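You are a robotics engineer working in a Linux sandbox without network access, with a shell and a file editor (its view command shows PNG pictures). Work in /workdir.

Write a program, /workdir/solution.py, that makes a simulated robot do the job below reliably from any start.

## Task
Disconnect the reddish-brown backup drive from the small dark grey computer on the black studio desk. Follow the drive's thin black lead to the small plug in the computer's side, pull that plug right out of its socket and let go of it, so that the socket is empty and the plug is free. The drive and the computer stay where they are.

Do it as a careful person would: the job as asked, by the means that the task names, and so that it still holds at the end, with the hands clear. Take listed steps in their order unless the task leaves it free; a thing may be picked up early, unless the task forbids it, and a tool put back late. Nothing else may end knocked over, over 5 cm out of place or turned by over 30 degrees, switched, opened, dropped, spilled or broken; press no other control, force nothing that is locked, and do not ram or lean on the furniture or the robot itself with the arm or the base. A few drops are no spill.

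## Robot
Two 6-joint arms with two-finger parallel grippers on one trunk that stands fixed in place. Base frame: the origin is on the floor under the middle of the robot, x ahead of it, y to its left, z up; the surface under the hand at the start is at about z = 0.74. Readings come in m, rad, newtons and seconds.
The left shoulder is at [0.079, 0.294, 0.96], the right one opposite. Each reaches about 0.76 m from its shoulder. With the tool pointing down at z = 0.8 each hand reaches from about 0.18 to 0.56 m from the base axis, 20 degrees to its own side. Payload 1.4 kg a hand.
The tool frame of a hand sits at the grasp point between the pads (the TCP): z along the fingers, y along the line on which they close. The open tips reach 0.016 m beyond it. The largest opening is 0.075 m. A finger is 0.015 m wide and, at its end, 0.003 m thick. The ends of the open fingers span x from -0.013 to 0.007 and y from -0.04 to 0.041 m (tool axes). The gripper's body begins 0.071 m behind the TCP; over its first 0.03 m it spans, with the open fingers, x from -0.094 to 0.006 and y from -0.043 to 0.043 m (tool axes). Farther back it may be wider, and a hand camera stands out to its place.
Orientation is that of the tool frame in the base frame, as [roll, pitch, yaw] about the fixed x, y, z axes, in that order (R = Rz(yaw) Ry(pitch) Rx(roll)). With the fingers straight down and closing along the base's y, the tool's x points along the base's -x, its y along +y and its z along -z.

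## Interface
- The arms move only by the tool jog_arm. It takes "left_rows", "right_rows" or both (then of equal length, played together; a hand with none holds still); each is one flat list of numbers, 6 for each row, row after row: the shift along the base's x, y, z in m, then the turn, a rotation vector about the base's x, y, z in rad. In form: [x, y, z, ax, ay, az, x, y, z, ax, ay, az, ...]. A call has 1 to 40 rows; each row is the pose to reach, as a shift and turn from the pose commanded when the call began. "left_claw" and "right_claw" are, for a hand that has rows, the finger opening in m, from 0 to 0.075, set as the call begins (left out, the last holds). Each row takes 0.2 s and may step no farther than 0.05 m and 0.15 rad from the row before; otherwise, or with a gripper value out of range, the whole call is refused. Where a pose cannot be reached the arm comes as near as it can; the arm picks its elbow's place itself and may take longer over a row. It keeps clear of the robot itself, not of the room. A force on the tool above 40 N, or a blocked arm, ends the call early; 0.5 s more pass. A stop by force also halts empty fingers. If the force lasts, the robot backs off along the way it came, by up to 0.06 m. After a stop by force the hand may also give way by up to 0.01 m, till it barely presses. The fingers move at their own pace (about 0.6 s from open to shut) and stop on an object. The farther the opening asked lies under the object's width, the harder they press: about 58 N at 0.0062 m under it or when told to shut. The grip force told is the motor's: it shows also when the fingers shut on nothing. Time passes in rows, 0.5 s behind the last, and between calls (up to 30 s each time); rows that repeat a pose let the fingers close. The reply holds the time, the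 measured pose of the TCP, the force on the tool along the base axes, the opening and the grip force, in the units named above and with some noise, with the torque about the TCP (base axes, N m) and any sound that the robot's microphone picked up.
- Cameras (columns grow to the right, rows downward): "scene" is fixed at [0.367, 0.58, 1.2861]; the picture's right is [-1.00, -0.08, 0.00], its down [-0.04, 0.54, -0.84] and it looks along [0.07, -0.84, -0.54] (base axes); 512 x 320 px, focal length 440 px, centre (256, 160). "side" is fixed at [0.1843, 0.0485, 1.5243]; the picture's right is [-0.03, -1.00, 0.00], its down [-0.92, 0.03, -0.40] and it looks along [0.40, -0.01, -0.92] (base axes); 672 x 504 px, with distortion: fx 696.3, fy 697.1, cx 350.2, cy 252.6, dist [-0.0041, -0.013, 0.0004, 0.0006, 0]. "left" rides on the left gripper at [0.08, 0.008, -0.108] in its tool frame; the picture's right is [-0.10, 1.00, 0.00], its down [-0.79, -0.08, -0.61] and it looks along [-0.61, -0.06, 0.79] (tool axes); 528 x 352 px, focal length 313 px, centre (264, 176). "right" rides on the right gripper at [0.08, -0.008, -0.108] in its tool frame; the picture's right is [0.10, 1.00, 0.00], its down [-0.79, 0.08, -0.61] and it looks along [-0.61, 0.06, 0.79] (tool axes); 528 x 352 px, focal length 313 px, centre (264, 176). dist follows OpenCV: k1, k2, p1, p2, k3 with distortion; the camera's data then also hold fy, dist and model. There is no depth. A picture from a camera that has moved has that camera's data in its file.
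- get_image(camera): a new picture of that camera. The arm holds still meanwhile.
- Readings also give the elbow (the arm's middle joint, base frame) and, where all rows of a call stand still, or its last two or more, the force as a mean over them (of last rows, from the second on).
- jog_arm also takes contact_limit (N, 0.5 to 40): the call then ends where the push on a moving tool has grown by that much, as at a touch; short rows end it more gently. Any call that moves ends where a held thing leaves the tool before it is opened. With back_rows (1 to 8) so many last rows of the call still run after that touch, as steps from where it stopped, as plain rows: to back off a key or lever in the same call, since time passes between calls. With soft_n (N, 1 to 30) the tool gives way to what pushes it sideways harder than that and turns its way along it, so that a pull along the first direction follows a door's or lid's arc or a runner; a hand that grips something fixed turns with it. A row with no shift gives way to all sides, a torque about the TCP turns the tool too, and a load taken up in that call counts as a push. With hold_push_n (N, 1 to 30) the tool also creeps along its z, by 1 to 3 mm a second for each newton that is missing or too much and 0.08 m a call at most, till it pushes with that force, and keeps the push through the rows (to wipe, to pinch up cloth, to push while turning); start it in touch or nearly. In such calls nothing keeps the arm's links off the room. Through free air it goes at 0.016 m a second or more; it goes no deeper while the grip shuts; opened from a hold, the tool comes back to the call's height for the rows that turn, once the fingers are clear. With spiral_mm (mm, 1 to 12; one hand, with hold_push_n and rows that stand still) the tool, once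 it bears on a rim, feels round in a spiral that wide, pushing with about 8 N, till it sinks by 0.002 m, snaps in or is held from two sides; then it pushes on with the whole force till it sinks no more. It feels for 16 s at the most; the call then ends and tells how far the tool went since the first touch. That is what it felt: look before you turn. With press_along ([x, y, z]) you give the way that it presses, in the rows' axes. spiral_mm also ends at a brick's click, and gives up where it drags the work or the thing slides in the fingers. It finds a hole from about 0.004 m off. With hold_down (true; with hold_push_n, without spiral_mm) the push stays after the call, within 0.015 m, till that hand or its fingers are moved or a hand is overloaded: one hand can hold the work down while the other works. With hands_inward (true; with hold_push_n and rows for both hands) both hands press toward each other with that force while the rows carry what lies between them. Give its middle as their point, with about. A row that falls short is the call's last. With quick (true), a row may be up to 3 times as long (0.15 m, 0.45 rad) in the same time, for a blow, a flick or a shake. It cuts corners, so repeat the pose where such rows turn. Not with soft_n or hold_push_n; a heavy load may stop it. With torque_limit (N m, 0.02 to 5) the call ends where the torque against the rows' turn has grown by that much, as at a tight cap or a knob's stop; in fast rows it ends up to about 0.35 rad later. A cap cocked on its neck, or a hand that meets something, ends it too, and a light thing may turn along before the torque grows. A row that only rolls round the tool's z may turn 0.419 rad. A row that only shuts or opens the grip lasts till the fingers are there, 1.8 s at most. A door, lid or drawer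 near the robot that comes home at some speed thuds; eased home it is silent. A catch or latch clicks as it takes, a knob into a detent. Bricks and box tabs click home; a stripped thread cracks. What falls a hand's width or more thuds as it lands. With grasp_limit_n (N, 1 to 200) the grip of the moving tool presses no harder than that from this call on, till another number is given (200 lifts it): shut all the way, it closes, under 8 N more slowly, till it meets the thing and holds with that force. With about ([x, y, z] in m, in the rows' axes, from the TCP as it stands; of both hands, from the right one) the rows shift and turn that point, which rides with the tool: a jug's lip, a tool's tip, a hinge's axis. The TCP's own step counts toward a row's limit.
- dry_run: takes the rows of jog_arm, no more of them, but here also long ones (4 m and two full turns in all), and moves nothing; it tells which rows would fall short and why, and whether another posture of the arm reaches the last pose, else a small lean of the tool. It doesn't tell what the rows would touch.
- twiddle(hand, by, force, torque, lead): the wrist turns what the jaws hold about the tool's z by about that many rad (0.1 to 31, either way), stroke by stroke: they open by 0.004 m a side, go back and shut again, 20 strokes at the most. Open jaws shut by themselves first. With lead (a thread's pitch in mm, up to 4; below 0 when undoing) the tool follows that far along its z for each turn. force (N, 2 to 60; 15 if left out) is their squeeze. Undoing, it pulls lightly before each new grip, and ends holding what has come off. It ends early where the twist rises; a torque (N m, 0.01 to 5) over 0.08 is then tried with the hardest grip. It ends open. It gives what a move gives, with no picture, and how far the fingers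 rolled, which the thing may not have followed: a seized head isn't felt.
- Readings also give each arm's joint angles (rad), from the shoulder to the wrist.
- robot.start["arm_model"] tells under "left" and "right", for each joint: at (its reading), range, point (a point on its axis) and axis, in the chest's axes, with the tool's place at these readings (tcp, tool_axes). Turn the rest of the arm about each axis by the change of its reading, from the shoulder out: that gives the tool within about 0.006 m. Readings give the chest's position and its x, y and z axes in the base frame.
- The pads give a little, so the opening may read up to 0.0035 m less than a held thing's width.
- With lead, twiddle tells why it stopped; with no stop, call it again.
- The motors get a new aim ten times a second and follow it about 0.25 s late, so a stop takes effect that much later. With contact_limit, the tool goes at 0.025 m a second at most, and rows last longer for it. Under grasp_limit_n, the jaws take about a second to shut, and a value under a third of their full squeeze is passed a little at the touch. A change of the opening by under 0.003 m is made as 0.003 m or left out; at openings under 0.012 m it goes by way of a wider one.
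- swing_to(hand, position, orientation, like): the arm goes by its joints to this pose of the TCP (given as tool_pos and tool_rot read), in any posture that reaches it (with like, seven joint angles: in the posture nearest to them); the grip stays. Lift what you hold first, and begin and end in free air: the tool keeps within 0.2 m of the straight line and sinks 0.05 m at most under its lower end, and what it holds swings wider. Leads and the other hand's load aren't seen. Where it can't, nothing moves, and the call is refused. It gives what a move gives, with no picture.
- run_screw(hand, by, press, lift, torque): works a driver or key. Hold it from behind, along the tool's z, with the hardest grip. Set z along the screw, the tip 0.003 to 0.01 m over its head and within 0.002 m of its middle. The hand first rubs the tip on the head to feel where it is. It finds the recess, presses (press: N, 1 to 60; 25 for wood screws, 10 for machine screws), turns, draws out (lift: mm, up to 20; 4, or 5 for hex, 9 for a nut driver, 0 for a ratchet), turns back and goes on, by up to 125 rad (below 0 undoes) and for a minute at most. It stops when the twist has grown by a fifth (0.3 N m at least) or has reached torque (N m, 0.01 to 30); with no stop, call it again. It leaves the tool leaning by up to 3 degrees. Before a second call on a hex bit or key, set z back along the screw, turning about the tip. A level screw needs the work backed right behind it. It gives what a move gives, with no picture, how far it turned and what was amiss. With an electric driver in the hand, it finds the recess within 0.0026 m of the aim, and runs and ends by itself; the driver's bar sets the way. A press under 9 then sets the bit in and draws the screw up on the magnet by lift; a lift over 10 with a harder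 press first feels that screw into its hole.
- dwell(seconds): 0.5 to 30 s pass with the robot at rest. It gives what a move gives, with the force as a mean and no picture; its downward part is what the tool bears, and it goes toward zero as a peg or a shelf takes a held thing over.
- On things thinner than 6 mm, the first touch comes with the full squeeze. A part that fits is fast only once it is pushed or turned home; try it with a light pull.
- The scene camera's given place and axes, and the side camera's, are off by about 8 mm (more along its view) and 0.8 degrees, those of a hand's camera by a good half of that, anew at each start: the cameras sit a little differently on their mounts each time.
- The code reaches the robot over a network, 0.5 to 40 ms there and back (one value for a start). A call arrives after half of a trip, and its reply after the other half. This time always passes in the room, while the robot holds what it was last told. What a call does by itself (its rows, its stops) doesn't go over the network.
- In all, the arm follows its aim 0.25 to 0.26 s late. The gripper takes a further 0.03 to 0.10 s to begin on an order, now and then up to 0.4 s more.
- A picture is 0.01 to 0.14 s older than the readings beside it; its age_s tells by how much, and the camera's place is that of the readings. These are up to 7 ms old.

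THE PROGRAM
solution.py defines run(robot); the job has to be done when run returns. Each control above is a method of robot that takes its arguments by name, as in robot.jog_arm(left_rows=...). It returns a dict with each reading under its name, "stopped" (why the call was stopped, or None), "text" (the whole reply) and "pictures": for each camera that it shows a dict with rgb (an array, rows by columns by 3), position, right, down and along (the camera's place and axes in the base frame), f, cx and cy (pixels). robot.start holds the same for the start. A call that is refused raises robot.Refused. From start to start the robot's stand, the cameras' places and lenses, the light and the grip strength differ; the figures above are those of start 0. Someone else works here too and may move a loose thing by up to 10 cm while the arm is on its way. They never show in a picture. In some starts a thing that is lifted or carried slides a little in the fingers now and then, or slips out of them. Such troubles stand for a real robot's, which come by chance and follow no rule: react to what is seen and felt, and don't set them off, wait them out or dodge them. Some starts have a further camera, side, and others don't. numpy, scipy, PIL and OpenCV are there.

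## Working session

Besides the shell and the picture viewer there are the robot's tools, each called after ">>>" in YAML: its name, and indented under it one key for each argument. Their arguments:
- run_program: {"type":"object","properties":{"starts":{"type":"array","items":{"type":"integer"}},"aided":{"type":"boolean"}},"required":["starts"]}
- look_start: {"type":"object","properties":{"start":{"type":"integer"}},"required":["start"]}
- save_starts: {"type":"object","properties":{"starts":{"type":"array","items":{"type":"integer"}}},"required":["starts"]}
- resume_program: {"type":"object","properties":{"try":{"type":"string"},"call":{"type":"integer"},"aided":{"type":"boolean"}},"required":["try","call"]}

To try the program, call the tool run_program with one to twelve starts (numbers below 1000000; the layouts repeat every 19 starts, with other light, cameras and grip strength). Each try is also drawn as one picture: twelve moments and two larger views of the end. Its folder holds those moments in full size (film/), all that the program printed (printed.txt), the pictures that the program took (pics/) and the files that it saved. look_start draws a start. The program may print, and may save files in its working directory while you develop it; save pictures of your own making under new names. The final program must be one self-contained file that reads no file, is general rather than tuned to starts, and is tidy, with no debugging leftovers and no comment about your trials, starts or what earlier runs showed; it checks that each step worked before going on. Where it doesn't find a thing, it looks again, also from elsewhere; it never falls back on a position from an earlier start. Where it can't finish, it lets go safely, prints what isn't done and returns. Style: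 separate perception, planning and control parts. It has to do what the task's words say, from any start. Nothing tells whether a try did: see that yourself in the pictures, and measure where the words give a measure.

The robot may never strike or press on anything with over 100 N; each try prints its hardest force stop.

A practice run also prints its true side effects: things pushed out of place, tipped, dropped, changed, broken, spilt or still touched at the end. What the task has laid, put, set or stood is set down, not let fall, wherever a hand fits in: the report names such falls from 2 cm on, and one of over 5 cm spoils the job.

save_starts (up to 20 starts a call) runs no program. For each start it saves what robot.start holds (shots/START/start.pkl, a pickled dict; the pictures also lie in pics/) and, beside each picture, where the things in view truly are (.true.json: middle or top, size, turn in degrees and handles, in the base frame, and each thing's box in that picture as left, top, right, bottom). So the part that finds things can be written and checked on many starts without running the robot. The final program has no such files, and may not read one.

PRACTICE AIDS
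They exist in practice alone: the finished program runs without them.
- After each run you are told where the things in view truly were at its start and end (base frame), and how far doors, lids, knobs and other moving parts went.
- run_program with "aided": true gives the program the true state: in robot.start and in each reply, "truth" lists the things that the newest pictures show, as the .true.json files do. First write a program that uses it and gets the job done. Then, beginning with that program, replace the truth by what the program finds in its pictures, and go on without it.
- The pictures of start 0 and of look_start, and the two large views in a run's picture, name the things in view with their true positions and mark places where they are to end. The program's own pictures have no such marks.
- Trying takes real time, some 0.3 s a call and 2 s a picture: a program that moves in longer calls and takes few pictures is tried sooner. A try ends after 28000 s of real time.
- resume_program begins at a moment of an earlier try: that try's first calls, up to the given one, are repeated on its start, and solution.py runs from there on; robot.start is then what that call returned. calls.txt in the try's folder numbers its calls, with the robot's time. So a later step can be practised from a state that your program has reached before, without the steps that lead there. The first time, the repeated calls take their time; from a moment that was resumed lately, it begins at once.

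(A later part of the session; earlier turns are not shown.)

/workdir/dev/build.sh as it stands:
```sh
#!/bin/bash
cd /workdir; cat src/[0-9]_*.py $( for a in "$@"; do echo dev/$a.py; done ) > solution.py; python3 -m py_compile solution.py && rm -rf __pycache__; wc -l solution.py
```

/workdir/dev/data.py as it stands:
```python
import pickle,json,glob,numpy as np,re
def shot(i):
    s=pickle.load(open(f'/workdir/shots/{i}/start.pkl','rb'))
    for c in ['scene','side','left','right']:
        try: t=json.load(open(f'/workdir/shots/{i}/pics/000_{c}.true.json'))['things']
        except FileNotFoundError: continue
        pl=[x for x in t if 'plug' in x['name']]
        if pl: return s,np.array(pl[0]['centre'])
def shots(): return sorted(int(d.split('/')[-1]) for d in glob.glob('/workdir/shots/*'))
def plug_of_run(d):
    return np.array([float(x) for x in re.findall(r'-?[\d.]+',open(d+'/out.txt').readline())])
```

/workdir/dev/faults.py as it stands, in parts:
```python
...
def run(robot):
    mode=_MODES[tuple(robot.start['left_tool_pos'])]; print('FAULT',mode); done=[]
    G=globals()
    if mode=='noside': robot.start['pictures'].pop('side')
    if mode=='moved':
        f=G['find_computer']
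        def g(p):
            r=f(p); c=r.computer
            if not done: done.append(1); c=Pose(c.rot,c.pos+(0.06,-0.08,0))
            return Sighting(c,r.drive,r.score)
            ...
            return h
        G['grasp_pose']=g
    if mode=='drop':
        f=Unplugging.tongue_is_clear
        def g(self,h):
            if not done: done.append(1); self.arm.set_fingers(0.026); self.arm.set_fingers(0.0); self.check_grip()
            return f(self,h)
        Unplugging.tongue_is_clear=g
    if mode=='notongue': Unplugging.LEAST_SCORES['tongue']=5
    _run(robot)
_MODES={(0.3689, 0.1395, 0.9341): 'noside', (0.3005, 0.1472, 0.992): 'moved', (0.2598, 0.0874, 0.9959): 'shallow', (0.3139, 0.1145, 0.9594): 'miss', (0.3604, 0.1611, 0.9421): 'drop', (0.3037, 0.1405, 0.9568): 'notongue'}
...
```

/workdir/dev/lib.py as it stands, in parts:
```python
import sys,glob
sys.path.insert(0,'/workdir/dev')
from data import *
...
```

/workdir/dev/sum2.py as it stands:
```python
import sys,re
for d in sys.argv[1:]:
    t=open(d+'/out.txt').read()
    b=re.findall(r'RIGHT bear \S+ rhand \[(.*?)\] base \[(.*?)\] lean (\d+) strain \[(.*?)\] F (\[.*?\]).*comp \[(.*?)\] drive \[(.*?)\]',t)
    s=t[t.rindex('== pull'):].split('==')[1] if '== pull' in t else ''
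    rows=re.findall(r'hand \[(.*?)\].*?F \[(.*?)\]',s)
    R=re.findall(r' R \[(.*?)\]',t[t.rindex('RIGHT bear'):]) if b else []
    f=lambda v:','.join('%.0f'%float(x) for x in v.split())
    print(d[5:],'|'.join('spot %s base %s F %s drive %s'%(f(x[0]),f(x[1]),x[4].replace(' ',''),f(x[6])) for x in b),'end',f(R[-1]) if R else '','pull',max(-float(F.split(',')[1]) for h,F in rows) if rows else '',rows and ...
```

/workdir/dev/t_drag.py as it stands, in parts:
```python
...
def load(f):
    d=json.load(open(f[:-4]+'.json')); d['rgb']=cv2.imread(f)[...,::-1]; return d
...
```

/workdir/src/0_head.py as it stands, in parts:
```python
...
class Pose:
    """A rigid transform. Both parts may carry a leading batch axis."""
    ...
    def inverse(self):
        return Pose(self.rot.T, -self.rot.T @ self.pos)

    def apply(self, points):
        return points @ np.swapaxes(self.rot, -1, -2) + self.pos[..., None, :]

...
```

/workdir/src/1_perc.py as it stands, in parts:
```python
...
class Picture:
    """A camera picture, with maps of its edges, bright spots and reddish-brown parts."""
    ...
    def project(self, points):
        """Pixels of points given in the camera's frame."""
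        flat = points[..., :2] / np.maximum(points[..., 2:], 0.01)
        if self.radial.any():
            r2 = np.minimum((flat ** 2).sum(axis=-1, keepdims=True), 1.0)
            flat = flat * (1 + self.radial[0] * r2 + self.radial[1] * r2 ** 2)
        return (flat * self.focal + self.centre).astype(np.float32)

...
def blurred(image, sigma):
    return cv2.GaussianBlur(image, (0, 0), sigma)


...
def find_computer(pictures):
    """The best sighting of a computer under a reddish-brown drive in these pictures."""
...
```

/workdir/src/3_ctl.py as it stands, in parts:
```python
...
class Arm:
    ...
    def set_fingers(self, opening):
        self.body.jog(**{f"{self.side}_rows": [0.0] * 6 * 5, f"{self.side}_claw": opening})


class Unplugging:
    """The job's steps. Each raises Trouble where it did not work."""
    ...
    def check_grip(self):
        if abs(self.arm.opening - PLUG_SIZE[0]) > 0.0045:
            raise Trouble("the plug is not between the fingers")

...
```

```bash
cd /workdir && cat > dev/moved.py <<'E'
"""Shift of the computer's screws and the drive between first and last fixed-camera pictures, in mm."""
import sys,glob,json
sys.path.insert(0,'/workdir/dev')
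from lib import *
def ld(f):
    d=json.load(open(f[:-4]+'.json')); d['rgb']=cv2.imread(f)[...,::-1]; return Picture(d)
def shift(a,b,u,r=14,s=26):
    x,y=np.round(u).astype(int); A,B=(cv2.copyMakeBorder(blurred(p.light,0.8),60,60,60,60,cv2.BORDER_REPLICATE) for p in (a,b)); x+=60;y+=60
    m=cv2.matchTemplate(B[y-r-s:y+r+s+1,x-r-s:x+r+s+1],A[y-r:y+r+1,x-r:x+r+1],cv2.TM_CCOEFF_NORMED)
    j,i=np.unravel_index(m.argmax(),m.shape)
    if not(0<i<2*s and 0<j<2*s): return np.zeros(2),0
    sub=lambda l,c,h:0.5*(l-h)/(l-2*c+h)
    return np.array([i-s+sub(*m[j,i-1:i+2]),j-s+sub(*m[j-1:j+2,i])]),m.max()
for d in sys.argv[1:]:
    P={c:[ld(f) for f in (lambda L:(L[0],L[-1]))(sorted(glob.glob(d+f'/pics/*_{c}.png')))] for c in ('scene','side')}
    s=find_computer([P['scene'][1],P['side'][1]]); o=[]
    pts=np.array([(-0.09,0,0.11),(0.09,0,0.11),(s.drive[0]-0.03,s.drive[1]+0.085,0.23),(s.drive[0]+0.03,s.drive[1]+0.085,0.23)])
    for c,(a,b) in P.items():
        cam=(a.camera.inverse()@s.computer).apply(pts)
        for u,z in zip(a.project(cam),cam[:,2]):
            v,q=shift(a,b,u)
            o.append('%4.1f'%(np.linalg.norm(v)*z/a.focal[0]*1000) if q>0.9 else '   -')
        o.append('|')
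    print(d[5:],' '.join(o))
E
python3 dev/moved.py runs/026_* runs/019_start308 runs/021_*
```

```text
026_start107    -    -    -    - |  0.2  3.0    -  0.1 |
026_start304  0.4  0.0  0.1  0.1 |    -  0.4  0.1  0.2 |
026_start308  0.1  0.0  0.2  0.2 |  0.3  0.1  0.1  0.1 |
019_start308    -    -    -    - |    -    -    -    - |
021_start308  0.2  0.2  0.2  0.4 |  0.3  0.1  0.1  0.2 |
```

```bash
cd /workdir && python3 - <<'E'
t=open('dev/faults.py').read()
t=t.replace("mode=_MODES[tuple(robot.start['left_tool_pos'])]","mode=_MODES.get(tuple(robot.start['left_tool_pos']),'nosteady')")
t=t.replace("def g(self,h):\n            if not done: done.append(1); self.arm.set_fingers(0.026); self.arm.set_fingers(0.0); self.check_grip()\n            return f(self,h)","def g(self,p,h):\n            if not done: done.append(1); self.arm.set_fingers(0.026); self.arm.set_fingers(0.0); self.check_grip()\n            return f(self,p,h)")
t=t.replace("    if mode=='notongue'","""    if mode=='nosteady':
        f=Unplugging.steady; st=Unplugging.stop_steadying
        def g(self):
            if not done: done.append(1); return
            f(self)
        Unplugging.steady=g
        Unplugging.stop_steadying=lambda self: st(self) if self.steadying else None
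    if mode=='edge':
        f=G['steadying_pose']
        def g(d,b,h):
            if len(done)<2: done.append(1); b+=0.055
            return f(d,b,h)
        G['steadying_pose']=g
    if mode=='notongue'""")
t+="\n_MODES[(0.3076, 0.1326, 0.9822)]='edge'\n"
open('dev/faults.py','w').write(t)
import pickle
for s in (15,16,17,18,19,37,107):
    print(s,pickle.load(open(f'shots/{s}/start.pkl','rb'))['left_tool_pos'])
E
dev/build.sh debug faults
```

```text
15 [0.3005, 0.1472, 0.992]
16 [0.2598, 0.0874, 0.9959]
17 [0.3139, 0.1145, 0.9594]
18 [0.3604, 0.1611, 0.9421]
19 [0.3037, 0.1405, 0.9568]
37 [0.3689, 0.1395, 0.9341]
107 [0.3076, 0.1326, 0.9822]
946 solution.py
```

>>> run_program:
  starts: [308,107,15,17]

```text
start 308: the program ran to its end; ended at 47 s after 35 calls; force stops 0; side effects: none; picture: runs/027_start308/film.png
truly, at the start (base frame, m): backup drive plug middle [0.535, -0.018, 0.79], turned 81.0 degrees; trackpad middle [0.368, -0.275, 0.744], turned -93.0 degrees; lock key middle [0.4, -0.045, 0.753], slid to -0.0 (shut 0.0, open 0.003); backup start button middle [0.576, -0.22, 0.889], slid to -0.0 (shut 0.0, open 0.003); typing key comma middle [0.346, 0.106, 0.753], slid to -0.0 (shut 0.0, open 0.002); typing key m middle [0.346, 0.128, 0.753], slid to -0.0 (shut 0.0, open 0.002); space bar middle [0.325, 0.16, 0.753], slid to -0.0 (shut 0.0, open 0.003); typing key full stop middle [0.346, 0.085, 0.753], slid to -0.0 (shut 0.0, open 0.002); typing key n middle [0.346, 0.149, 0.753], slid to -0.0 (shut 0.0, open 0.002); typing key k middle [0.366, 0.112, 0.753], slid to -0.0 (shut 0.0, open 0.002); typing key j middle [0.366, 0.134, 0.753], slid to -0.0 (shut 0.0, open 0.002); typing key l middle [0.366, 0.091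, 0.753], slid to -0.0 (shut 0.0, open 0.002); typing key solidus middle [0.346, 0.063, 0.753], slid to -0.0 (shut 0.0, open 0.002); typing key b middle [0.346, 0.171, 0.753], slid to -0.0 (shut 0.0, open 0.002); typing key h middle [0.366, 0.155, 0.753], slid to -0.0 (shut 0.0, open 0.002); typing key semicolon middle [0.366, 0.069, 0.753], slid to -0.0 (shut 0.0, open 0.002)
truly, at the end (base frame, m): backup drive plug middle [0.579, -0.005, 0.748], turned 156.0 degrees; space bar middle [0.325, 0.16, 0.753], slid to -0.0 (shut 0.0, open 0.003); typing key c middle [0.346, 0.214, 0.753], slid to -0.0 (shut 0.0, open 0.002); typing key v middle [0.346, 0.192, 0.753], slid to -0.0 (shut 0.0, open 0.002); typing key b middle [0.346, 0.171, 0.753], slid to -0.0 (shut 0.0, open 0.002); typing key z middle [0.346, 0.257, 0.753], slid to -0.0 (shut 0.0, open 0.002); typing key n middle [0.346, 0.149, 0.753], slid to -0.0 (shut 0.0, open 0.002); typing key f middle [0.366, 0.198, 0.753], slid to -0.0 (shut 0.0, open 0.002); typing key d middle [0.366, 0.22, 0.753], slid to -0.0 (shut 0.0, open 0.002); typing key g middle [0.366, 0.177, 0.753], slid to -0.0 (shut 0.0, open 0.002); typing key h middle [0.366, 0.155, 0.753], slid to -0.0 (shut 0.0, open 0.002); typing key m middle [0.346, 0.128, 0.753], slid to -0.0 (shut 0.0, open 0.002); typing key r middle [0.386, 0.204, 0.753], slid to -0.0 (shut 0.0, open 0.002); typing key t middle [0.386, 0.183, 0.753], slid to -0.0 (shut 0.0, open 0.002); trackpad middle [0.368, -0.275, 0.744], turned -93.0 degrees; typing key j middle [0.366, 0.134, 0.753], slid to -0.0 (shut 0.0, open 0.002)
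truly, parts that move: lock key slides from 0 (shut) to 3 (open) mm: -0 at the start, -0 to -0 on the way, -0 at the end; backup start button slides from 0 (shut) to 3 (open) mm: -0 at the start, -0 to -0 on the way, -0 at the end; typing key comma slides from 0 (shut) to 2 (open) mm: -0 at the start, -0 to -0 on the way, -0 at the end; typing key m slides from 0 (shut) to 2 (open) mm: -0 at the start, -0 to -0 on the way, -0 at the end; space bar slides from 0 (shut) to 3 (open) mm: -0 at the start, -0 to -0 on the way, -0 at the end; typing key full stop slides from 0 (shut) to 2 (open) mm: -0 at the start, -0 to -0 on the way, -0 at the end; typing key n slides from 0 (shut) to 2 (open) mm: -0 at the start, -0 to -0 on the way, -0 at the end; typing key k slides from 0 (shut) to 2 (open) mm: -0 at the start, -0 to -0 on the way, -0 at the end
FAULT nosteady
The socket is empty and the plug is free.

start 107: the program ran to its end; ended at 126 s after 82 calls; force stops 0; side effects: none; picture: runs/027_start107/film.png
truly, at the start (base frame, m): backup drive plug middle [0.535, -0.018, 0.79], turned 81.0 degrees; space bar middle [0.325, 0.16, 0.753], slid to -0.0 (shut 0.0, open 0.003); typing key m middle [0.346, 0.128, 0.753], slid to -0.0 (shut 0.0, open 0.002); typing key n middle [0.346, 0.149, 0.753], slid to -0.0 (shut 0.0, open 0.002); typing key comma middle [0.346, 0.106, 0.753], slid to -0.0 (shut 0.0, open 0.002); typing key b middle [0.346, 0.171, 0.753], slid to -0.0 (shut 0.0, open 0.002); typing key j middle [0.366, 0.134, 0.753], slid to -0.0 (shut 0.0, open 0.002); typing key full stop middle [0.346, 0.085, 0.753], slid to -0.0 (shut 0.0, open 0.002); typing key k middle [0.366, 0.112, 0.753], slid to -0.0 (shut 0.0, open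 0.002); trackpad middle [0.368, -0.275, 0.744], turned -93.0 degrees; typing key h middle [0.366, 0.155, 0.753], slid to -0.0 (shut 0.0, open 0.002); typing key l middle [0.366, 0.091, 0.753], slid to -0.0 (shut 0.0, open 0.002); typing key v middle [0.346, 0.192, 0.753], slid to -0.0 (shut 0.0, open 0.002); backup start button middle [0.576, -0.22, 0.889], slid to -0.0 (shut 0.0, open 0.003); typing key g middle [0.366, 0.177, 0.753], slid to -0.0 (shut 0.0, open 0.002); typing key solidus middle [0.346, 0.063, 0.753], slid to -0.0 (shut 0.0, open 0.002)
truly, at the end (base frame, m): backup drive plug middle [0.576, -0.005, 0.748], turned 158.0 degrees; space bar middle [0.325, 0.16, 0.753], slid to -0.0 (shut 0.0, open 0.003); typing key c middle [0.346, 0.214, 0.753], slid to -0.0 (shut 0.0, open 0.002); typing key v middle [0.346, 0.192, 0.753], slid to -0.0 (shut 0.0, open 0.002); typing key x middle [0.346, 0.235, 0.753], slid to -0.0 (shut 0.0, open 0.002); typing key b middle [0.346, 0.171, 0.753], slid to -0.0 (shut 0.0, open 0.002); typing key z middle [0.346, 0.257, 0.753], slid to -0.0 (shut 0.0, open 0.002); typing key d middle [0.366, 0.22, 0.753], slid to -0.0 (shut 0.0, open 0.002); typing key f middle [0.366, 0.198, 0.753], slid to -0.0 (shut 0.0, open 0.002); typing key n middle [0.346, 0.149, 0.753], slid to -0.0 (shut 0.0, open 0.002); typing key s middle [0.366, 0.241, 0.753], slid to -0.0 (shut 0.0, open 0.002); typing key g middle [0.366, 0.177, 0.753], slid to -0.0 (shut 0.0, open 0.002); typing key a middle [0.366, 0.263, 0.753], slid to -0.0 (shut 0.0, open 0.002); typing key h middle [0.366, 0.155, 0.753], slid to -0.0 (shut 0.0, open 0.002); typing key m middle [0.346, 0.128, 0.753], slid to -0.0 (shut 0.0, open 0.002); typing key r middle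 [0.386, 0.204, 0.753], slid to -0.0 (shut 0.0, open 0.002)
truly, parts that move: space bar slides from 0 (shut) to 3 (open) mm: -0 at the start, -0 to -0 on the way, -0 at the end; typing key m slides from 0 (shut) to 2 (open) mm: -0 at the start, -0 to -0 on the way, -0 at the end; typing key n slides from 0 (shut) to 2 (open) mm: -0 at the start, -0 to -0 on the way, -0 at the end; typing key comma slides from 0 (shut) to 2 (open) mm: -0 at the start, -0 to -0 on the way, -0 at the end; typing key b slides from 0 (shut) to 2 (open) mm: -0 at the start, -0 to -0 on the way, -0 at the end; typing key j slides from 0 (shut) to 2 (open) mm: -0 at the start, -0 to -0 on the way, -0 at the end; typing key full stop slides from 0 (shut) to 2 (open) mm: -0 at the start, -0 to -0 on the way, -0 at the end; typing key k slides from 0 (shut) to 2 (open) mm: -0 at the start, -0 to -0 on the way, -0 at the end
FAULT edge
Trouble: the right hand finds no firm footing.
The socket is empty and the plug is free.

start 15: the program ran to its end; ended at 64 s after 44 calls; force stops 0; side effects: none; picture: runs/027_start15/film.png
truly, at the start (base frame, m): backup drive plug middle [0.485, -0.018, 0.79], turned 81.0 degrees; typing key n middle [0.296, 0.149, 0.753], slid to -0.0 (shut 0.0, open 0.002); typing key h middle [0.316, 0.155, 0.753], slid to -0.0 (shut 0.0, open 0.002); typing key b middle [0.296, 0.171, 0.753], slid to -0.0 (shut 0.0, open 0.002); typing key j middle [0.316, 0.134, 0.753], slid to -0.0 (shut 0.0, open 0.002); typing key m middle [0.296, 0.128, 0.753], slid to -0.0 (shut 0.0, open 0.002); space bar middle [0.275, 0.16, 0.753], slid to -0.0 (shut 0.0, open 0.003); typing key g middle [0.316, 0.177, 0.753], slid to -0.0 (shut 0.0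, open 0.002); typing key u middle [0.336, 0.14, 0.753], slid to -0.0 (shut 0.0, open 0.002); typing key y middle [0.336, 0.161, 0.753], slid to -0.0 (shut 0.0, open 0.002); typing key k middle [0.316, 0.112, 0.753], slid to -0.0 (shut 0.0, open 0.002); typing key v middle [0.296, 0.192, 0.753], slid to -0.0 (shut 0.0, open 0.002); typing key comma middle [0.296, 0.106, 0.753], slid to -0.0 (shut 0.0, open 0.002); typing key i middle [0.336, 0.118, 0.753], slid to -0.0 (shut 0.0, open 0.002); typing key t middle [0.336, 0.183, 0.753], slid to -0.0 (shut 0.0, open 0.002); typing key f middle [0.316, 0.198, 0.753], slid to -0.0 (shut 0.0, open 0.002)
truly, at the end (base frame, m): backup drive plug middle [0.521, -0.001, 0.747], turned 148.0 degrees; typing key c middle [0.296, 0.214, 0.753], slid to -0.0 (shut 0.0, open 0.002); typing key v middle [0.296, 0.192, 0.753], slid to -0.0 (shut 0.0, open 0.002); typing key x middle [0.296, 0.235, 0.753], slid to -0.0 (shut 0.0, open 0.002); typing key d middle [0.316, 0.22, 0.753], slid to -0.0 (shut 0.0, open 0.002); typing key f middle [0.316, 0.198, 0.753], slid to -0.0 (shut 0.0, open 0.002); typing key b middle [0.296, 0.171, 0.753], slid to -0.0 (shut 0.0, open 0.002); typing key z middle [0.296, 0.257, 0.753], slid to -0.0 (shut 0.0, open 0.002); typing key s middle [0.316, 0.241, 0.753], slid to -0.0 (shut 0.0, open 0.002); space bar middle [0.275, 0.16, 0.753], slid to -0.0 (shut 0.0, open 0.003); typing key g middle [0.316, 0.177, 0.753], slid to -0.0 (shut 0.0, open 0.002); typing key r middle [0.336, 0.204, 0.753], slid to -0.0 (shut 0.0, open 0.002); typing key e middle [0.336, 0.226, 0.753], slid to -0.0 (shut 0.0, open 0.002); typing key a middle [0.316, 0.263, 0.753], slid to -0.0 (shut 0.0, open 0.002); typing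 key n middle [0.296, 0.149, 0.753], slid to -0.0 (shut 0.0, open 0.002); typing key t middle [0.336, 0.183, 0.753], slid to -0.0 (shut 0.0, open 0.002)
truly, parts that move: typing key n slides from 0 (shut) to 2 (open) mm: -0 at the start, -0 to -0 on the way, -0 at the end; typing key h slides from 0 (shut) to 2 (open) mm: -0 at the start, -0 to -0 on the way, -0 at the end; typing key b slides from 0 (shut) to 2 (open) mm: -0 at the start, -0 to -0 on the way, -0 at the end; typing key j slides from 0 (shut) to 2 (open) mm: -0 at the start, -0 to -0 on the way, -0 at the end; typing key m slides from 0 (shut) to 2 (open) mm: -0 at the start, -0 to -0 on the way, -0 at the end; space bar slides from 0 (shut) to 3 (open) mm: -0 at the start, -0 to -0 on the way, -0 at the end; typing key g slides from 0 (shut) to 2 (open) mm: -0 at the start, -0 to -0 on the way, -0 at the end; typing key u slides from 0 (shut) to 2 (open) mm: -0 at the start, -0 to -0 on the way, -0 at the end
FAULT moved
The socket is empty and the plug is free.

start 17: the program ran to its end; ended at 109 s after 72 calls; force stops 0; side effects: none; picture: runs/027_start17/film.png
truly, at the start (base frame, m): backup drive plug middle [0.485, -0.018, 0.79], turned 81.0 degrees; backup start button middle [0.526, -0.22, 0.889], slid to -0.0 (shut 0.0, open 0.003); backup drive middle [0.56, -0.17, 0.912], turned -90.0 degrees; computer middle [0.52, -0.15, 0.797], turned -90.0 degrees; trackpad middle [0.318, -0.275, 0.744], turned -93.0 degrees; typing key k middle [0.316, 0.112, 0.753], slid to -0.0 (shut 0.0, open 0.002); typing key comma middle [0.296, 0.106, 0.753], slid to -0.0 (shut 0.0, open 0.002); typing key l middle [0.316, 0.091, 0.753], slid to -0.0 (shut 0.0,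 open 0.002); typing key j middle [0.316, 0.134, 0.753], slid to -0.0 (shut 0.0, open 0.002); typing key m middle [0.296, 0.128, 0.753], slid to -0.0 (shut 0.0, open 0.002); typing key i middle [0.336, 0.118, 0.753], slid to -0.0 (shut 0.0, open 0.002); typing key o middle [0.336, 0.097, 0.753], slid to -0.0 (shut 0.0, open 0.002); typing key full stop middle [0.296, 0.085, 0.753], slid to -0.0 (shut 0.0, open 0.002); typing key u middle [0.336, 0.14, 0.753], slid to -0.0 (shut 0.0, open 0.002); typing key semicolon middle [0.316, 0.069, 0.753], slid to -0.0 (shut 0.0, open 0.002); typing key p middle [0.336, 0.075, 0.753], slid to -0.0 (shut 0.0, open 0.002)
truly, at the end (base frame, m): backup drive plug middle [0.526, -0.004, 0.748], turned 151.0 degrees; typing key c middle [0.296, 0.214, 0.753], slid to -0.0 (shut 0.0, open 0.002); typing key v middle [0.296, 0.192, 0.753], slid to -0.0 (shut 0.0, open 0.002); typing key x middle [0.296, 0.235, 0.753], slid to -0.0 (shut 0.0, open 0.002); typing key b middle [0.296, 0.171, 0.753], slid to -0.0 (shut 0.0, open 0.002); typing key f middle [0.316, 0.198, 0.753], slid to -0.0 (shut 0.0, open 0.002); typing key d middle [0.316, 0.22, 0.753], slid to -0.0 (shut 0.0, open 0.002); space bar middle [0.275, 0.16, 0.753], slid to -0.0 (shut 0.0, open 0.003); typing key g middle [0.316, 0.177, 0.753], slid to -0.0 (shut 0.0, open 0.002); typing key z middle [0.296, 0.257, 0.753], slid to -0.0 (shut 0.0, open 0.002); typing key s middle [0.316, 0.241, 0.753], slid to -0.0 (shut 0.0, open 0.002); typing key r middle [0.336, 0.204, 0.753], slid to -0.0 (shut 0.0, open 0.002); typing key n middle [0.296, 0.149, 0.753], slid to -0.0 (shut 0.0, open 0.002); typing key e middle [0.336, 0.226, 0.753], slid to -0.0 (shut 0.0, open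 0.002); typing key t middle [0.336, 0.183, 0.753], slid to -0.0 (shut 0.0, open 0.002); typing key h middle [0.316, 0.155, 0.753], slid to -0.0 (shut 0.0, open 0.002)
truly, parts that move: backup start button slides from 0 (shut) to 3 (open) mm: -0 at the start, -0 to -0 on the way, -0 at the end; typing key k slides from 0 (shut) to 2 (open) mm: -0 at the start, -0 to -0 on the way, -0 at the end; typing key comma slides from 0 (shut) to 2 (open) mm: -0 at the start, -0 to -0 on the way, -0 at the end; typing key l slides from 0 (shut) to 2 (open) mm: -0 at the start, -0 to -0 on the way, -0 at the end; typing key j slides from 0 (shut) to 2 (open) mm: -0 at the start, -0 to -0 on the way, -0 at the end; typing key m slides from 0 (shut) to 2 (open) mm: -0 at the start, -0 to -0 on the way, -0 at the end; typing key i slides from 0 (shut) to 2 (open) mm: -0 at the start, -0 to -0 on the way, -0 at the end; typing key o slides from 0 (shut) to 2 (open) mm: -0 at the start, -0 to -0 on the way, -0 at the end
FAULT miss
Trouble: the plug is not between the fingers.
The socket is empty and the plug is free.
```

```bash
cd /workdir && python3 dev/sum2.py runs/027_*; python3 dev/moved.py runs/027_*; grep -h -A3 'tongue False' runs/027_*/out.txt | cut -c1-100
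```

```text
027_start107 spot -61,-148,135 base 509,-182,870 F [-0.3,0.0,16.1] drive 36,-127 end 509,-182,870 pull 15.3 54
027_start15 spot -59,-149,127 base 459,-186,868 F [-4.1,-1.1,20.0] drive 43,-69 end 459,-186,868 pull 11.4 51
027_start17 spot -59,-148,138 base 462,-182,870 F [-1.9,-1.1,18.2] drive 48,-135|spot -56,-150,139 base 465,-184,870 F [-0.5,0.1,15.6] drive 49,-119 end 465,-184,870 pull 14.1 53
027_start308  end  pull 17.4 60
027_start107    -    -    -    - |  0.2 11.5  0.6 19.6 |
027_start15    -  0.0  0.3  0.0 |  0.7  0.1  0.1  0.1 |
027_start17  0.2  0.1    -  0.1 |  0.2  0.2  0.1  0.3 |
027_start308  0.5  0.3  0.4  0.0 |  0.4  0.7  0.6  0.2 |
```

```bash
cd /workdir && python3 - <<'E'
import cv2,glob,numpy as np
rows=[]
for c,(x0,y0,x1,y1) in (('scene',(60,20,330,270)),('side',(340,0,672,310))):
    L=sorted(glob.glob(f'runs/027_start107/pics/*_{c}.png')); a,b=(cv2.imread(f)[y0:y1,x0:x1] for f in (L[0],L[-1]))
    g=lambda im:np.clip(255*(im/255.)**0.6,0,255).astype(np.uint8)
    d=np.clip(128+4*(g(b).astype(int)-g(a)),0,255).astype(np.uint8)
    r=np.hstack([g(a),g(b),d]); rows.append(cv2.resize(r,(1080,int(r.shape[0]*1080/r.shape[1]))))
cv2.imwrite('dev/m.png',np.vstack(rows))
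E
sed -n '/== steady/,/== locate/p' runs/027_start107/out.txt | head -22 | sed 's/ joints .*//' | cut -c1-170
```

```text
== steady
   RIGHT fingers 26.2 rhand [-219.6 -146.2  223.8] base [ 350.8 -180.9  960.2] lean 0 strain [0. 0. 0.] F [0.4, -0.3, 0.0]
   RIGHT jog [ 23.4  -3.3 -11.8] 29.8 rhand [-195.8 -149.4  210.2] base [ 374.6 -184.1  946.6] lean 15 strain [-0.4 -0.1  1.8] F [-0.6, 1.2, -1.2]
   RIGHT jog [ 79.6   0.1 -53.2] 32.1 rhand [-120.  -150.3  159.7] base [ 450.4 -184.8  896.1] lean 15 strain [ 3.8  0.8 -2.7] F [-3.6, -0.1, -0.7]
   RIGHT jog [  0.   0. -12.] 33.1 rhand [-114.9 -148.4  153.3] base [ 455.5 -182.9  889.7] lean 16 strain [-5.1 -1.9 -5.6] F [-0.8, -0.1, 1.6]
   RIGHT jog [  0.   0. -12.] 34.0 rhand [-116.3 -148.5  140.8] base [ 454.1 -183.   877.2] lean 16 strain [-3.7 -1.8 -5.1] F [1.1, 0.3, 1.3]
   RIGHT jog [  0.   0. -12.] 34.9 rhand [-117.  -148.5  127.6] base [ 453.4 -183.   864. ] lean 16 strain [-3.  -1.8 -3.9] F [-1.0, 0.4, 1.0]
   RIGHT jog [  0.   0. -12.] 35.8 rhand [-115.4 -148.5  115.5] base [ 455.  -183.   851.9] lean 16 strain [-4.6 -1.8 -3.8] F [0.7, 0.9, 0.6]
   RIGHT jog [  0.   0. -12.] 36.8 rhand [-114.7 -148.1  103.6] base [ 455.7 -182.6  840. ] lean 16 strain [-5.3 -2.2 -3.9] F [-0.6, 1.3, 1.1]
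== withdraw
   jog [ 4.4 -1.6 16.6] 37.9 hand [-33.2  36.4  88.2] lean 38 close [-0.1 -0.3] strain [ 0.4 -0.4  0.2] F [1.1, 0.1, -2.7] op 0.036 j5,7 0.696 1.979 R [ 455.7 -182.7  839
== let_go
   fingers 39.4 hand [-33.2  36.3  88.4] lean 38 close [-0.1 -0.3] strain [ 0.4 -0.4  0.2] F [3.1, -0.3, -1.6] op 0.036 j5,7 0.696 1.979 R [ 455.6 -182.7  839.8] [-0.1, 0
   jog [-0. 15. 70.] 41.4 hand [-33.8  48.8 157.8] lean 38 close [-0.  -0.3] strain [1.  2.1 0.8] F [-0.1, 0.2, -1.9] op 0.036 j5,7 0.906 1.95 R [ 455.5 -182.8  839.7] [-
== stop_steadying
   RIGHT jog [-80.   -0.2  83.9] 44.3 rhand [-193.5 -148.1  181.1] base [ 376.9 -182.8  917.5] lean 16 strain [-6.7 -2.4  2.2] F [4.0, 1.0, 0.5]
   RIGHT jog [-106.9  -27.2   62.5] 47.8 rhand [-303.8 -174.8  241.9] base [ 266.7 -209.7  978.3] lean 1 strain [ 3.3 -0.3  1.7] F [-0.1, 0.1, -0.7]
   jog [-266.6  195.5   84.9] 51.8 hand [-294.1  244.7  253.3] lean 2 close [57.3 -1.6] strain [-5.5  0.2 -9.7] F [2.7, -0.1, 1.1] op 0.036 j5,7 1.349 0.321
== locate
== steady
   RIGHT fingers 77.3 rhand [-302.5 -175.7  244. ] base [ 267.4 -210.4  979.4] lean 1 strain [ 3.3 -0.3  1.7] F [1.7, 1.0, -0.4]
   RIGHT jog [159.6  26.3 -32. ] 80.9 rhand [-144.3 -151.3  215.4] base [ 425.6 -186.   950.8] lean 15 strain [ 1.4  1.9 -3.4] F [-4.1, -0.4, -0.4]
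```

View /workdir/dev/m.png

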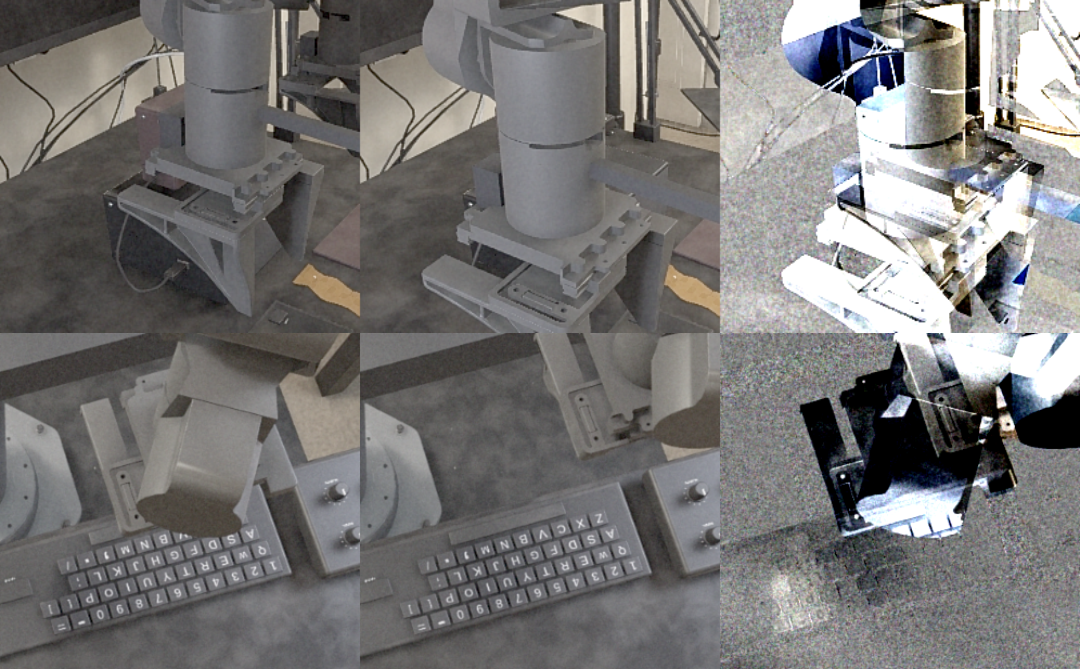

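```bash
cd /workdir && python3 - <<'E'
import cv2,glob,numpy as np
L=sorted(glob.glob(f'runs/027_start107/pics/*_side.png')); a,b=(cv2.imread(f) for f in (L[0],L[-1]))
g=lambda im:np.clip(255*(cv2.GaussianBlur(im,(0,0),0.8)/255.)**0.6,0,255).astype(np.uint8)
d=np.clip(128+4*(g(b).astype(int)-g(a)),0,255).astype(np.uint8)
r=np.hstack([g(a),g(b),d]); cv2.imwrite('dev/m.png',cv2.resize(r,None,fx=0.62,fy=0.62,interpolation=cv2.INTER_AREA))
E
```

```text
(no output)
```

View /workdir/dev/m.png

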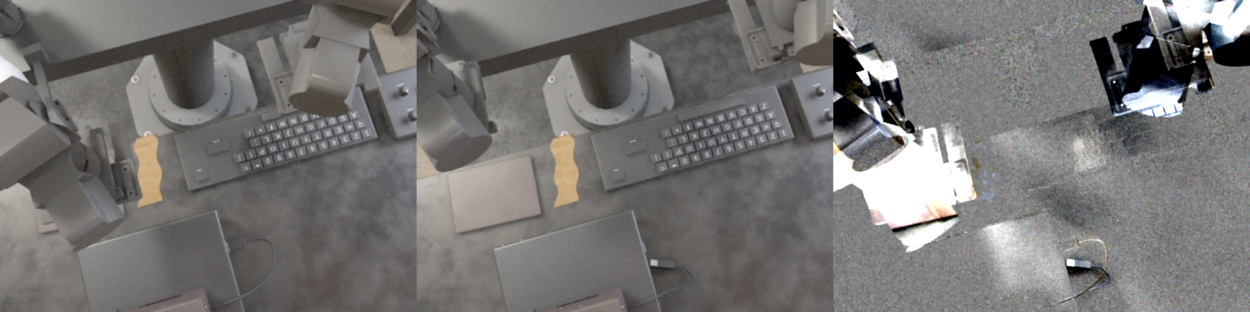

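```bash
cd /workdir && python3 - <<'E'
t=open('dev/faults.py').read()
t=t.replace("        Unplugging.steady=g\n","""        Unplugging.steady=g
        sa=G['shift_along']
        G['shift_along']=lambda fr,s: sa(fr,(0,0.007,0.0025) if tuple(s)==(0,0.007,0) and not _J[0].steadying else s)
""")
open('dev/faults.py','w').write(t)
E
dev/build.sh debug faults
```

```text
948 solution.py
```

>>> run_program:
  starts: [308]

```text
start 308: the program ran to its end; ended at 51 s after 39 calls; force stops 0; side effects: none; picture: runs/028_start308/film.png
truly, at the start (base frame, m): backup drive plug middle [0.535, -0.018, 0.79], turned 81.0 degrees; trackpad middle [0.368, -0.275, 0.744], turned -93.0 degrees; lock key middle [0.4, -0.045, 0.753], slid to -0.0 (shut 0.0, open 0.003); backup start button middle [0.576, -0.22, 0.889], slid to -0.0 (shut 0.0, open 0.003); typing key comma middle [0.346, 0.106, 0.753], slid to -0.0 (shut 0.0, open 0.002); typing key m middle [0.346, 0.128, 0.753], slid to -0.0 (shut 0.0, open 0.002); space bar middle [0.325, 0.16, 0.753], slid to -0.0 (shut 0.0, open 0.003); typing key full stop middle [0.346, 0.085, 0.753], slid to -0.0 (shut 0.0, open 0.002); typing key n middle [0.346, 0.149, 0.753], slid to -0.0 (shut 0.0, open 0.002); typing key k middle [0.366, 0.112, 0.753], slid to -0.0 (shut 0.0, open 0.002); typing key j middle [0.366, 0.134, 0.753], slid to -0.0 (shut 0.0, open 0.002); typing key l middle [0.366, 0.091, 0.753], slid to -0.0 (shut 0.0, open 0.002); typing key solidus middle [0.346, 0.063, 0.753], slid to -0.0 (shut 0.0, open 0.002); typing key b middle [0.346, 0.171, 0.753], slid to -0.0 (shut 0.0, open 0.002); typing key h middle [0.366, 0.155, 0.753], slid to -0.0 (shut 0.0, open 0.002); typing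 key semicolon middle [0.366, 0.069, 0.753], slid to -0.0 (shut 0.0, open 0.002)
truly, at the end (base frame, m): backup drive plug middle [0.575, -0.003, 0.749], turned 178.0 degrees; space bar middle [0.325, 0.16, 0.753], slid to -0.0 (shut 0.0, open 0.003); typing key c middle [0.346, 0.214, 0.753], slid to -0.0 (shut 0.0, open 0.002); typing key v middle [0.346, 0.192, 0.753], slid to -0.0 (shut 0.0, open 0.002); typing key b middle [0.346, 0.171, 0.753], slid to -0.0 (shut 0.0, open 0.002); typing key z middle [0.346, 0.257, 0.753], slid to -0.0 (shut 0.0, open 0.002); typing key n middle [0.346, 0.149, 0.753], slid to -0.0 (shut 0.0, open 0.002); typing key f middle [0.366, 0.198, 0.753], slid to -0.0 (shut 0.0, open 0.002); typing key d middle [0.366, 0.22, 0.753], slid to -0.0 (shut 0.0, open 0.002); typing key g middle [0.366, 0.177, 0.753], slid to -0.0 (shut 0.0, open 0.002); typing key h middle [0.366, 0.155, 0.753], slid to -0.0 (shut 0.0, open 0.002); typing key m middle [0.346, 0.128, 0.753], slid to -0.0 (shut 0.0, open 0.002); trackpad middle [0.368, -0.275, 0.744], turned -93.0 degrees; typing key r middle [0.386, 0.204, 0.753], slid to -0.0 (shut 0.0, open 0.002); typing key t middle [0.386, 0.183, 0.753], slid to -0.0 (shut 0.0, open 0.002); typing key j middle [0.366, 0.134, 0.753], slid to -0.0 (shut 0.0, open 0.002)
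truly, parts that move: lock key slides from 0 (shut) to 3 (open) mm: -0 at the start, -0 to -0 on the way, -0 at the end; backup start button slides from 0 (shut) to 3 (open) mm: -0 at the start, -0 to -0 on the way, -0 at the end; typing key comma slides from 0 (shut) to 2 (open) mm: -0 at the start, -0 to -0 on the way, -0 at the end; typing key m slides from 0 (shut) to 2 (open) mm: -0 at the start, -0 to -0 on the way, -0 at the end; space bar slides from 0 (shut) to 3 (open) mm: -0 at the start, -0 to -0 on the way, -0 at the end; typing key full stop slides from 0 (shut) to 2 (open) mm: -0 at the start, -0 to -0 on the way, -0 at the end; typing key n slides from 0 (shut) to 2 (open) mm: -0 at the start, -0 to -0 on the way, -0 at the end; typing key k slides from 0 (shut) to 2 (open) mm: -0 at the start, -0 to -0 on the way, -0 at the end
FAULT nosteady
The socket is empty and the plug is free.
```

```bash
cd /workdir && python3 dev/sum2.py runs/028_*; python3 dev/moved.py runs/028_*; sed -n '/== pull/,/== locate/p' runs/028_start308/out.txt | head -32 | sed 's/ joints .*//; s/close \[[^]]*\] //; s/ j5,7.*//' | cut -c1-150
```

```text
028_start308  end  pull 18.2 66
028_start308  5.0  4.8  3.2  2.4 |    -  7.4  7.0  6.5 |
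== pull
   jog [0.  7.  2.5] 25.8 hand [-34.4  22.2  56.1] lean 35 strain [0.  6.5 2.5] F [7.4, -5.5, -2.0] op 0.015
   jog [0.  7.  2.5] 26.9 hand [-34.2  22.9  56. ] lean 36 strain [-0.2 12.8  5.1] F [9.5, -8.4, -2.7] op 0.015
   jog [0.  7.  2.5] 28.1 hand [-34.2  23.6  56.1] lean 36 strain [-0.2 19.1  7.5] F [10.9, -11.7, -5.7] op 0.015
   jog [0.  7.  2.5] 29.2 hand [-34.4  24.4  56.1] lean 36 strain [ 0.1 25.3 10. ] F [11.8, -13.5, -7.8] op 0.0154
   jog [0.  7.  2.5] 30.3 hand [-34.9  25.6  55.9] lean 36 strain [ 0.6 31.1 12.7] F [10.4, -15.8, -6.8] op 0.0154
   jog [0.  7.  2.5] 31.5 hand [-35.2  27.2  55.7] lean 36 strain [ 0.9 36.5 15.4] F [11.1, -18.2, -9.1] op 0.0154
   jog [0.  7.  2.5] 32.6 hand [-28.6  66.   78.8] lean 36 strain [-5.8  4.7 -5.2] F [2.2, -1.0, 0.6] op 0.0154
     fit 0.43
     fit 0.55
   SCORE tongue 0.55
   tongue True
== set_down
   jog [ 39.4 -16.7 -51.6] 37.2 hand [ 4.4 48.4 35.7] lean 27 strain [  0.7   5.6 -13.7] F [-4.7, 1.1, 2.3] op 0.0154
== let_go
   fingers 38.9 hand [ 2.2 51.2 29.9] lean 26 strain [  0.7   5.6 -13.7] F [-6.9, 1.2, 0.9] op 0.0362
   jog [ 0. 15. 70.] 40.9 hand [-2.9 67.8 79.1] lean 25 strain [5.8 4.  7.1] F [0.1, -0.1, -1.8] op 0.0362
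== socket_is_empty
   jog [-27.   37.2  70.9] 42.9 hand [-23.9 107.  152.5] lean 59 strain [-6.1 -2.  -2.5] F [4.6, -0.3, 0.2] op 0.0362
   fingers 44.8 hand [-23.8 106.9 152.9] lean 59 strain [-6.1 -2.  -2.5] F [6.0, -0.9, -1.8] op 0.0749
     fit 0.74
     fit 0.69
   SCORE side 0.69
   SIGHT axes [ 0.   0.  -0.1] toolerr 2.6 44.8 hand [-19.3 101.3 157.5] lean 59 strain [-6.1 -2.  -2.5] F [6.0, -0.9, -1.8] op 0.0749
     plug_in_socket 0.07
     plug_in_socket 0.54
== withdraw
   RIGHT jog [-80.6 -29.6  48.7] 47.0 rhand [-289.5 -173.8  249. ] base [ 273.6 -208.9  978.3] lean 0 strain [-3.6 -1.1  1.7] F [2.8, 0.2, 1.3]
   jog [-274.2  144.2   93.1] 51.0 hand [-291.5  243.7  258.8] lean 0 strain [-2.3  1.4 -8.1] F [2.8, -0.2, 1.5] op 0.0749
```

```bash
cd /workdir && python3 - <<'E'
t=open('dev/faults.py').read()
t=t.replace("    if mode=='notongue'","""    if mode=='fakedrag':
        f=Unplugging.check_grip
        def g(self):
            f(self); done.append(1)
            if len(done)==5: c=self.bearing.computer; self.bearing.computer=Pose(c.rot,c.pos-(0,0.02,0))
        Unplugging.check_grip=g
    if mode=='notongue'""")
t+="_MODES[(0.3689, 0.1395, 0.9341)]='fakedrag'\n"
open('dev/faults.py','w').write(t)
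E
dev/build.sh debug faults
```

```text
955 solution.py
```

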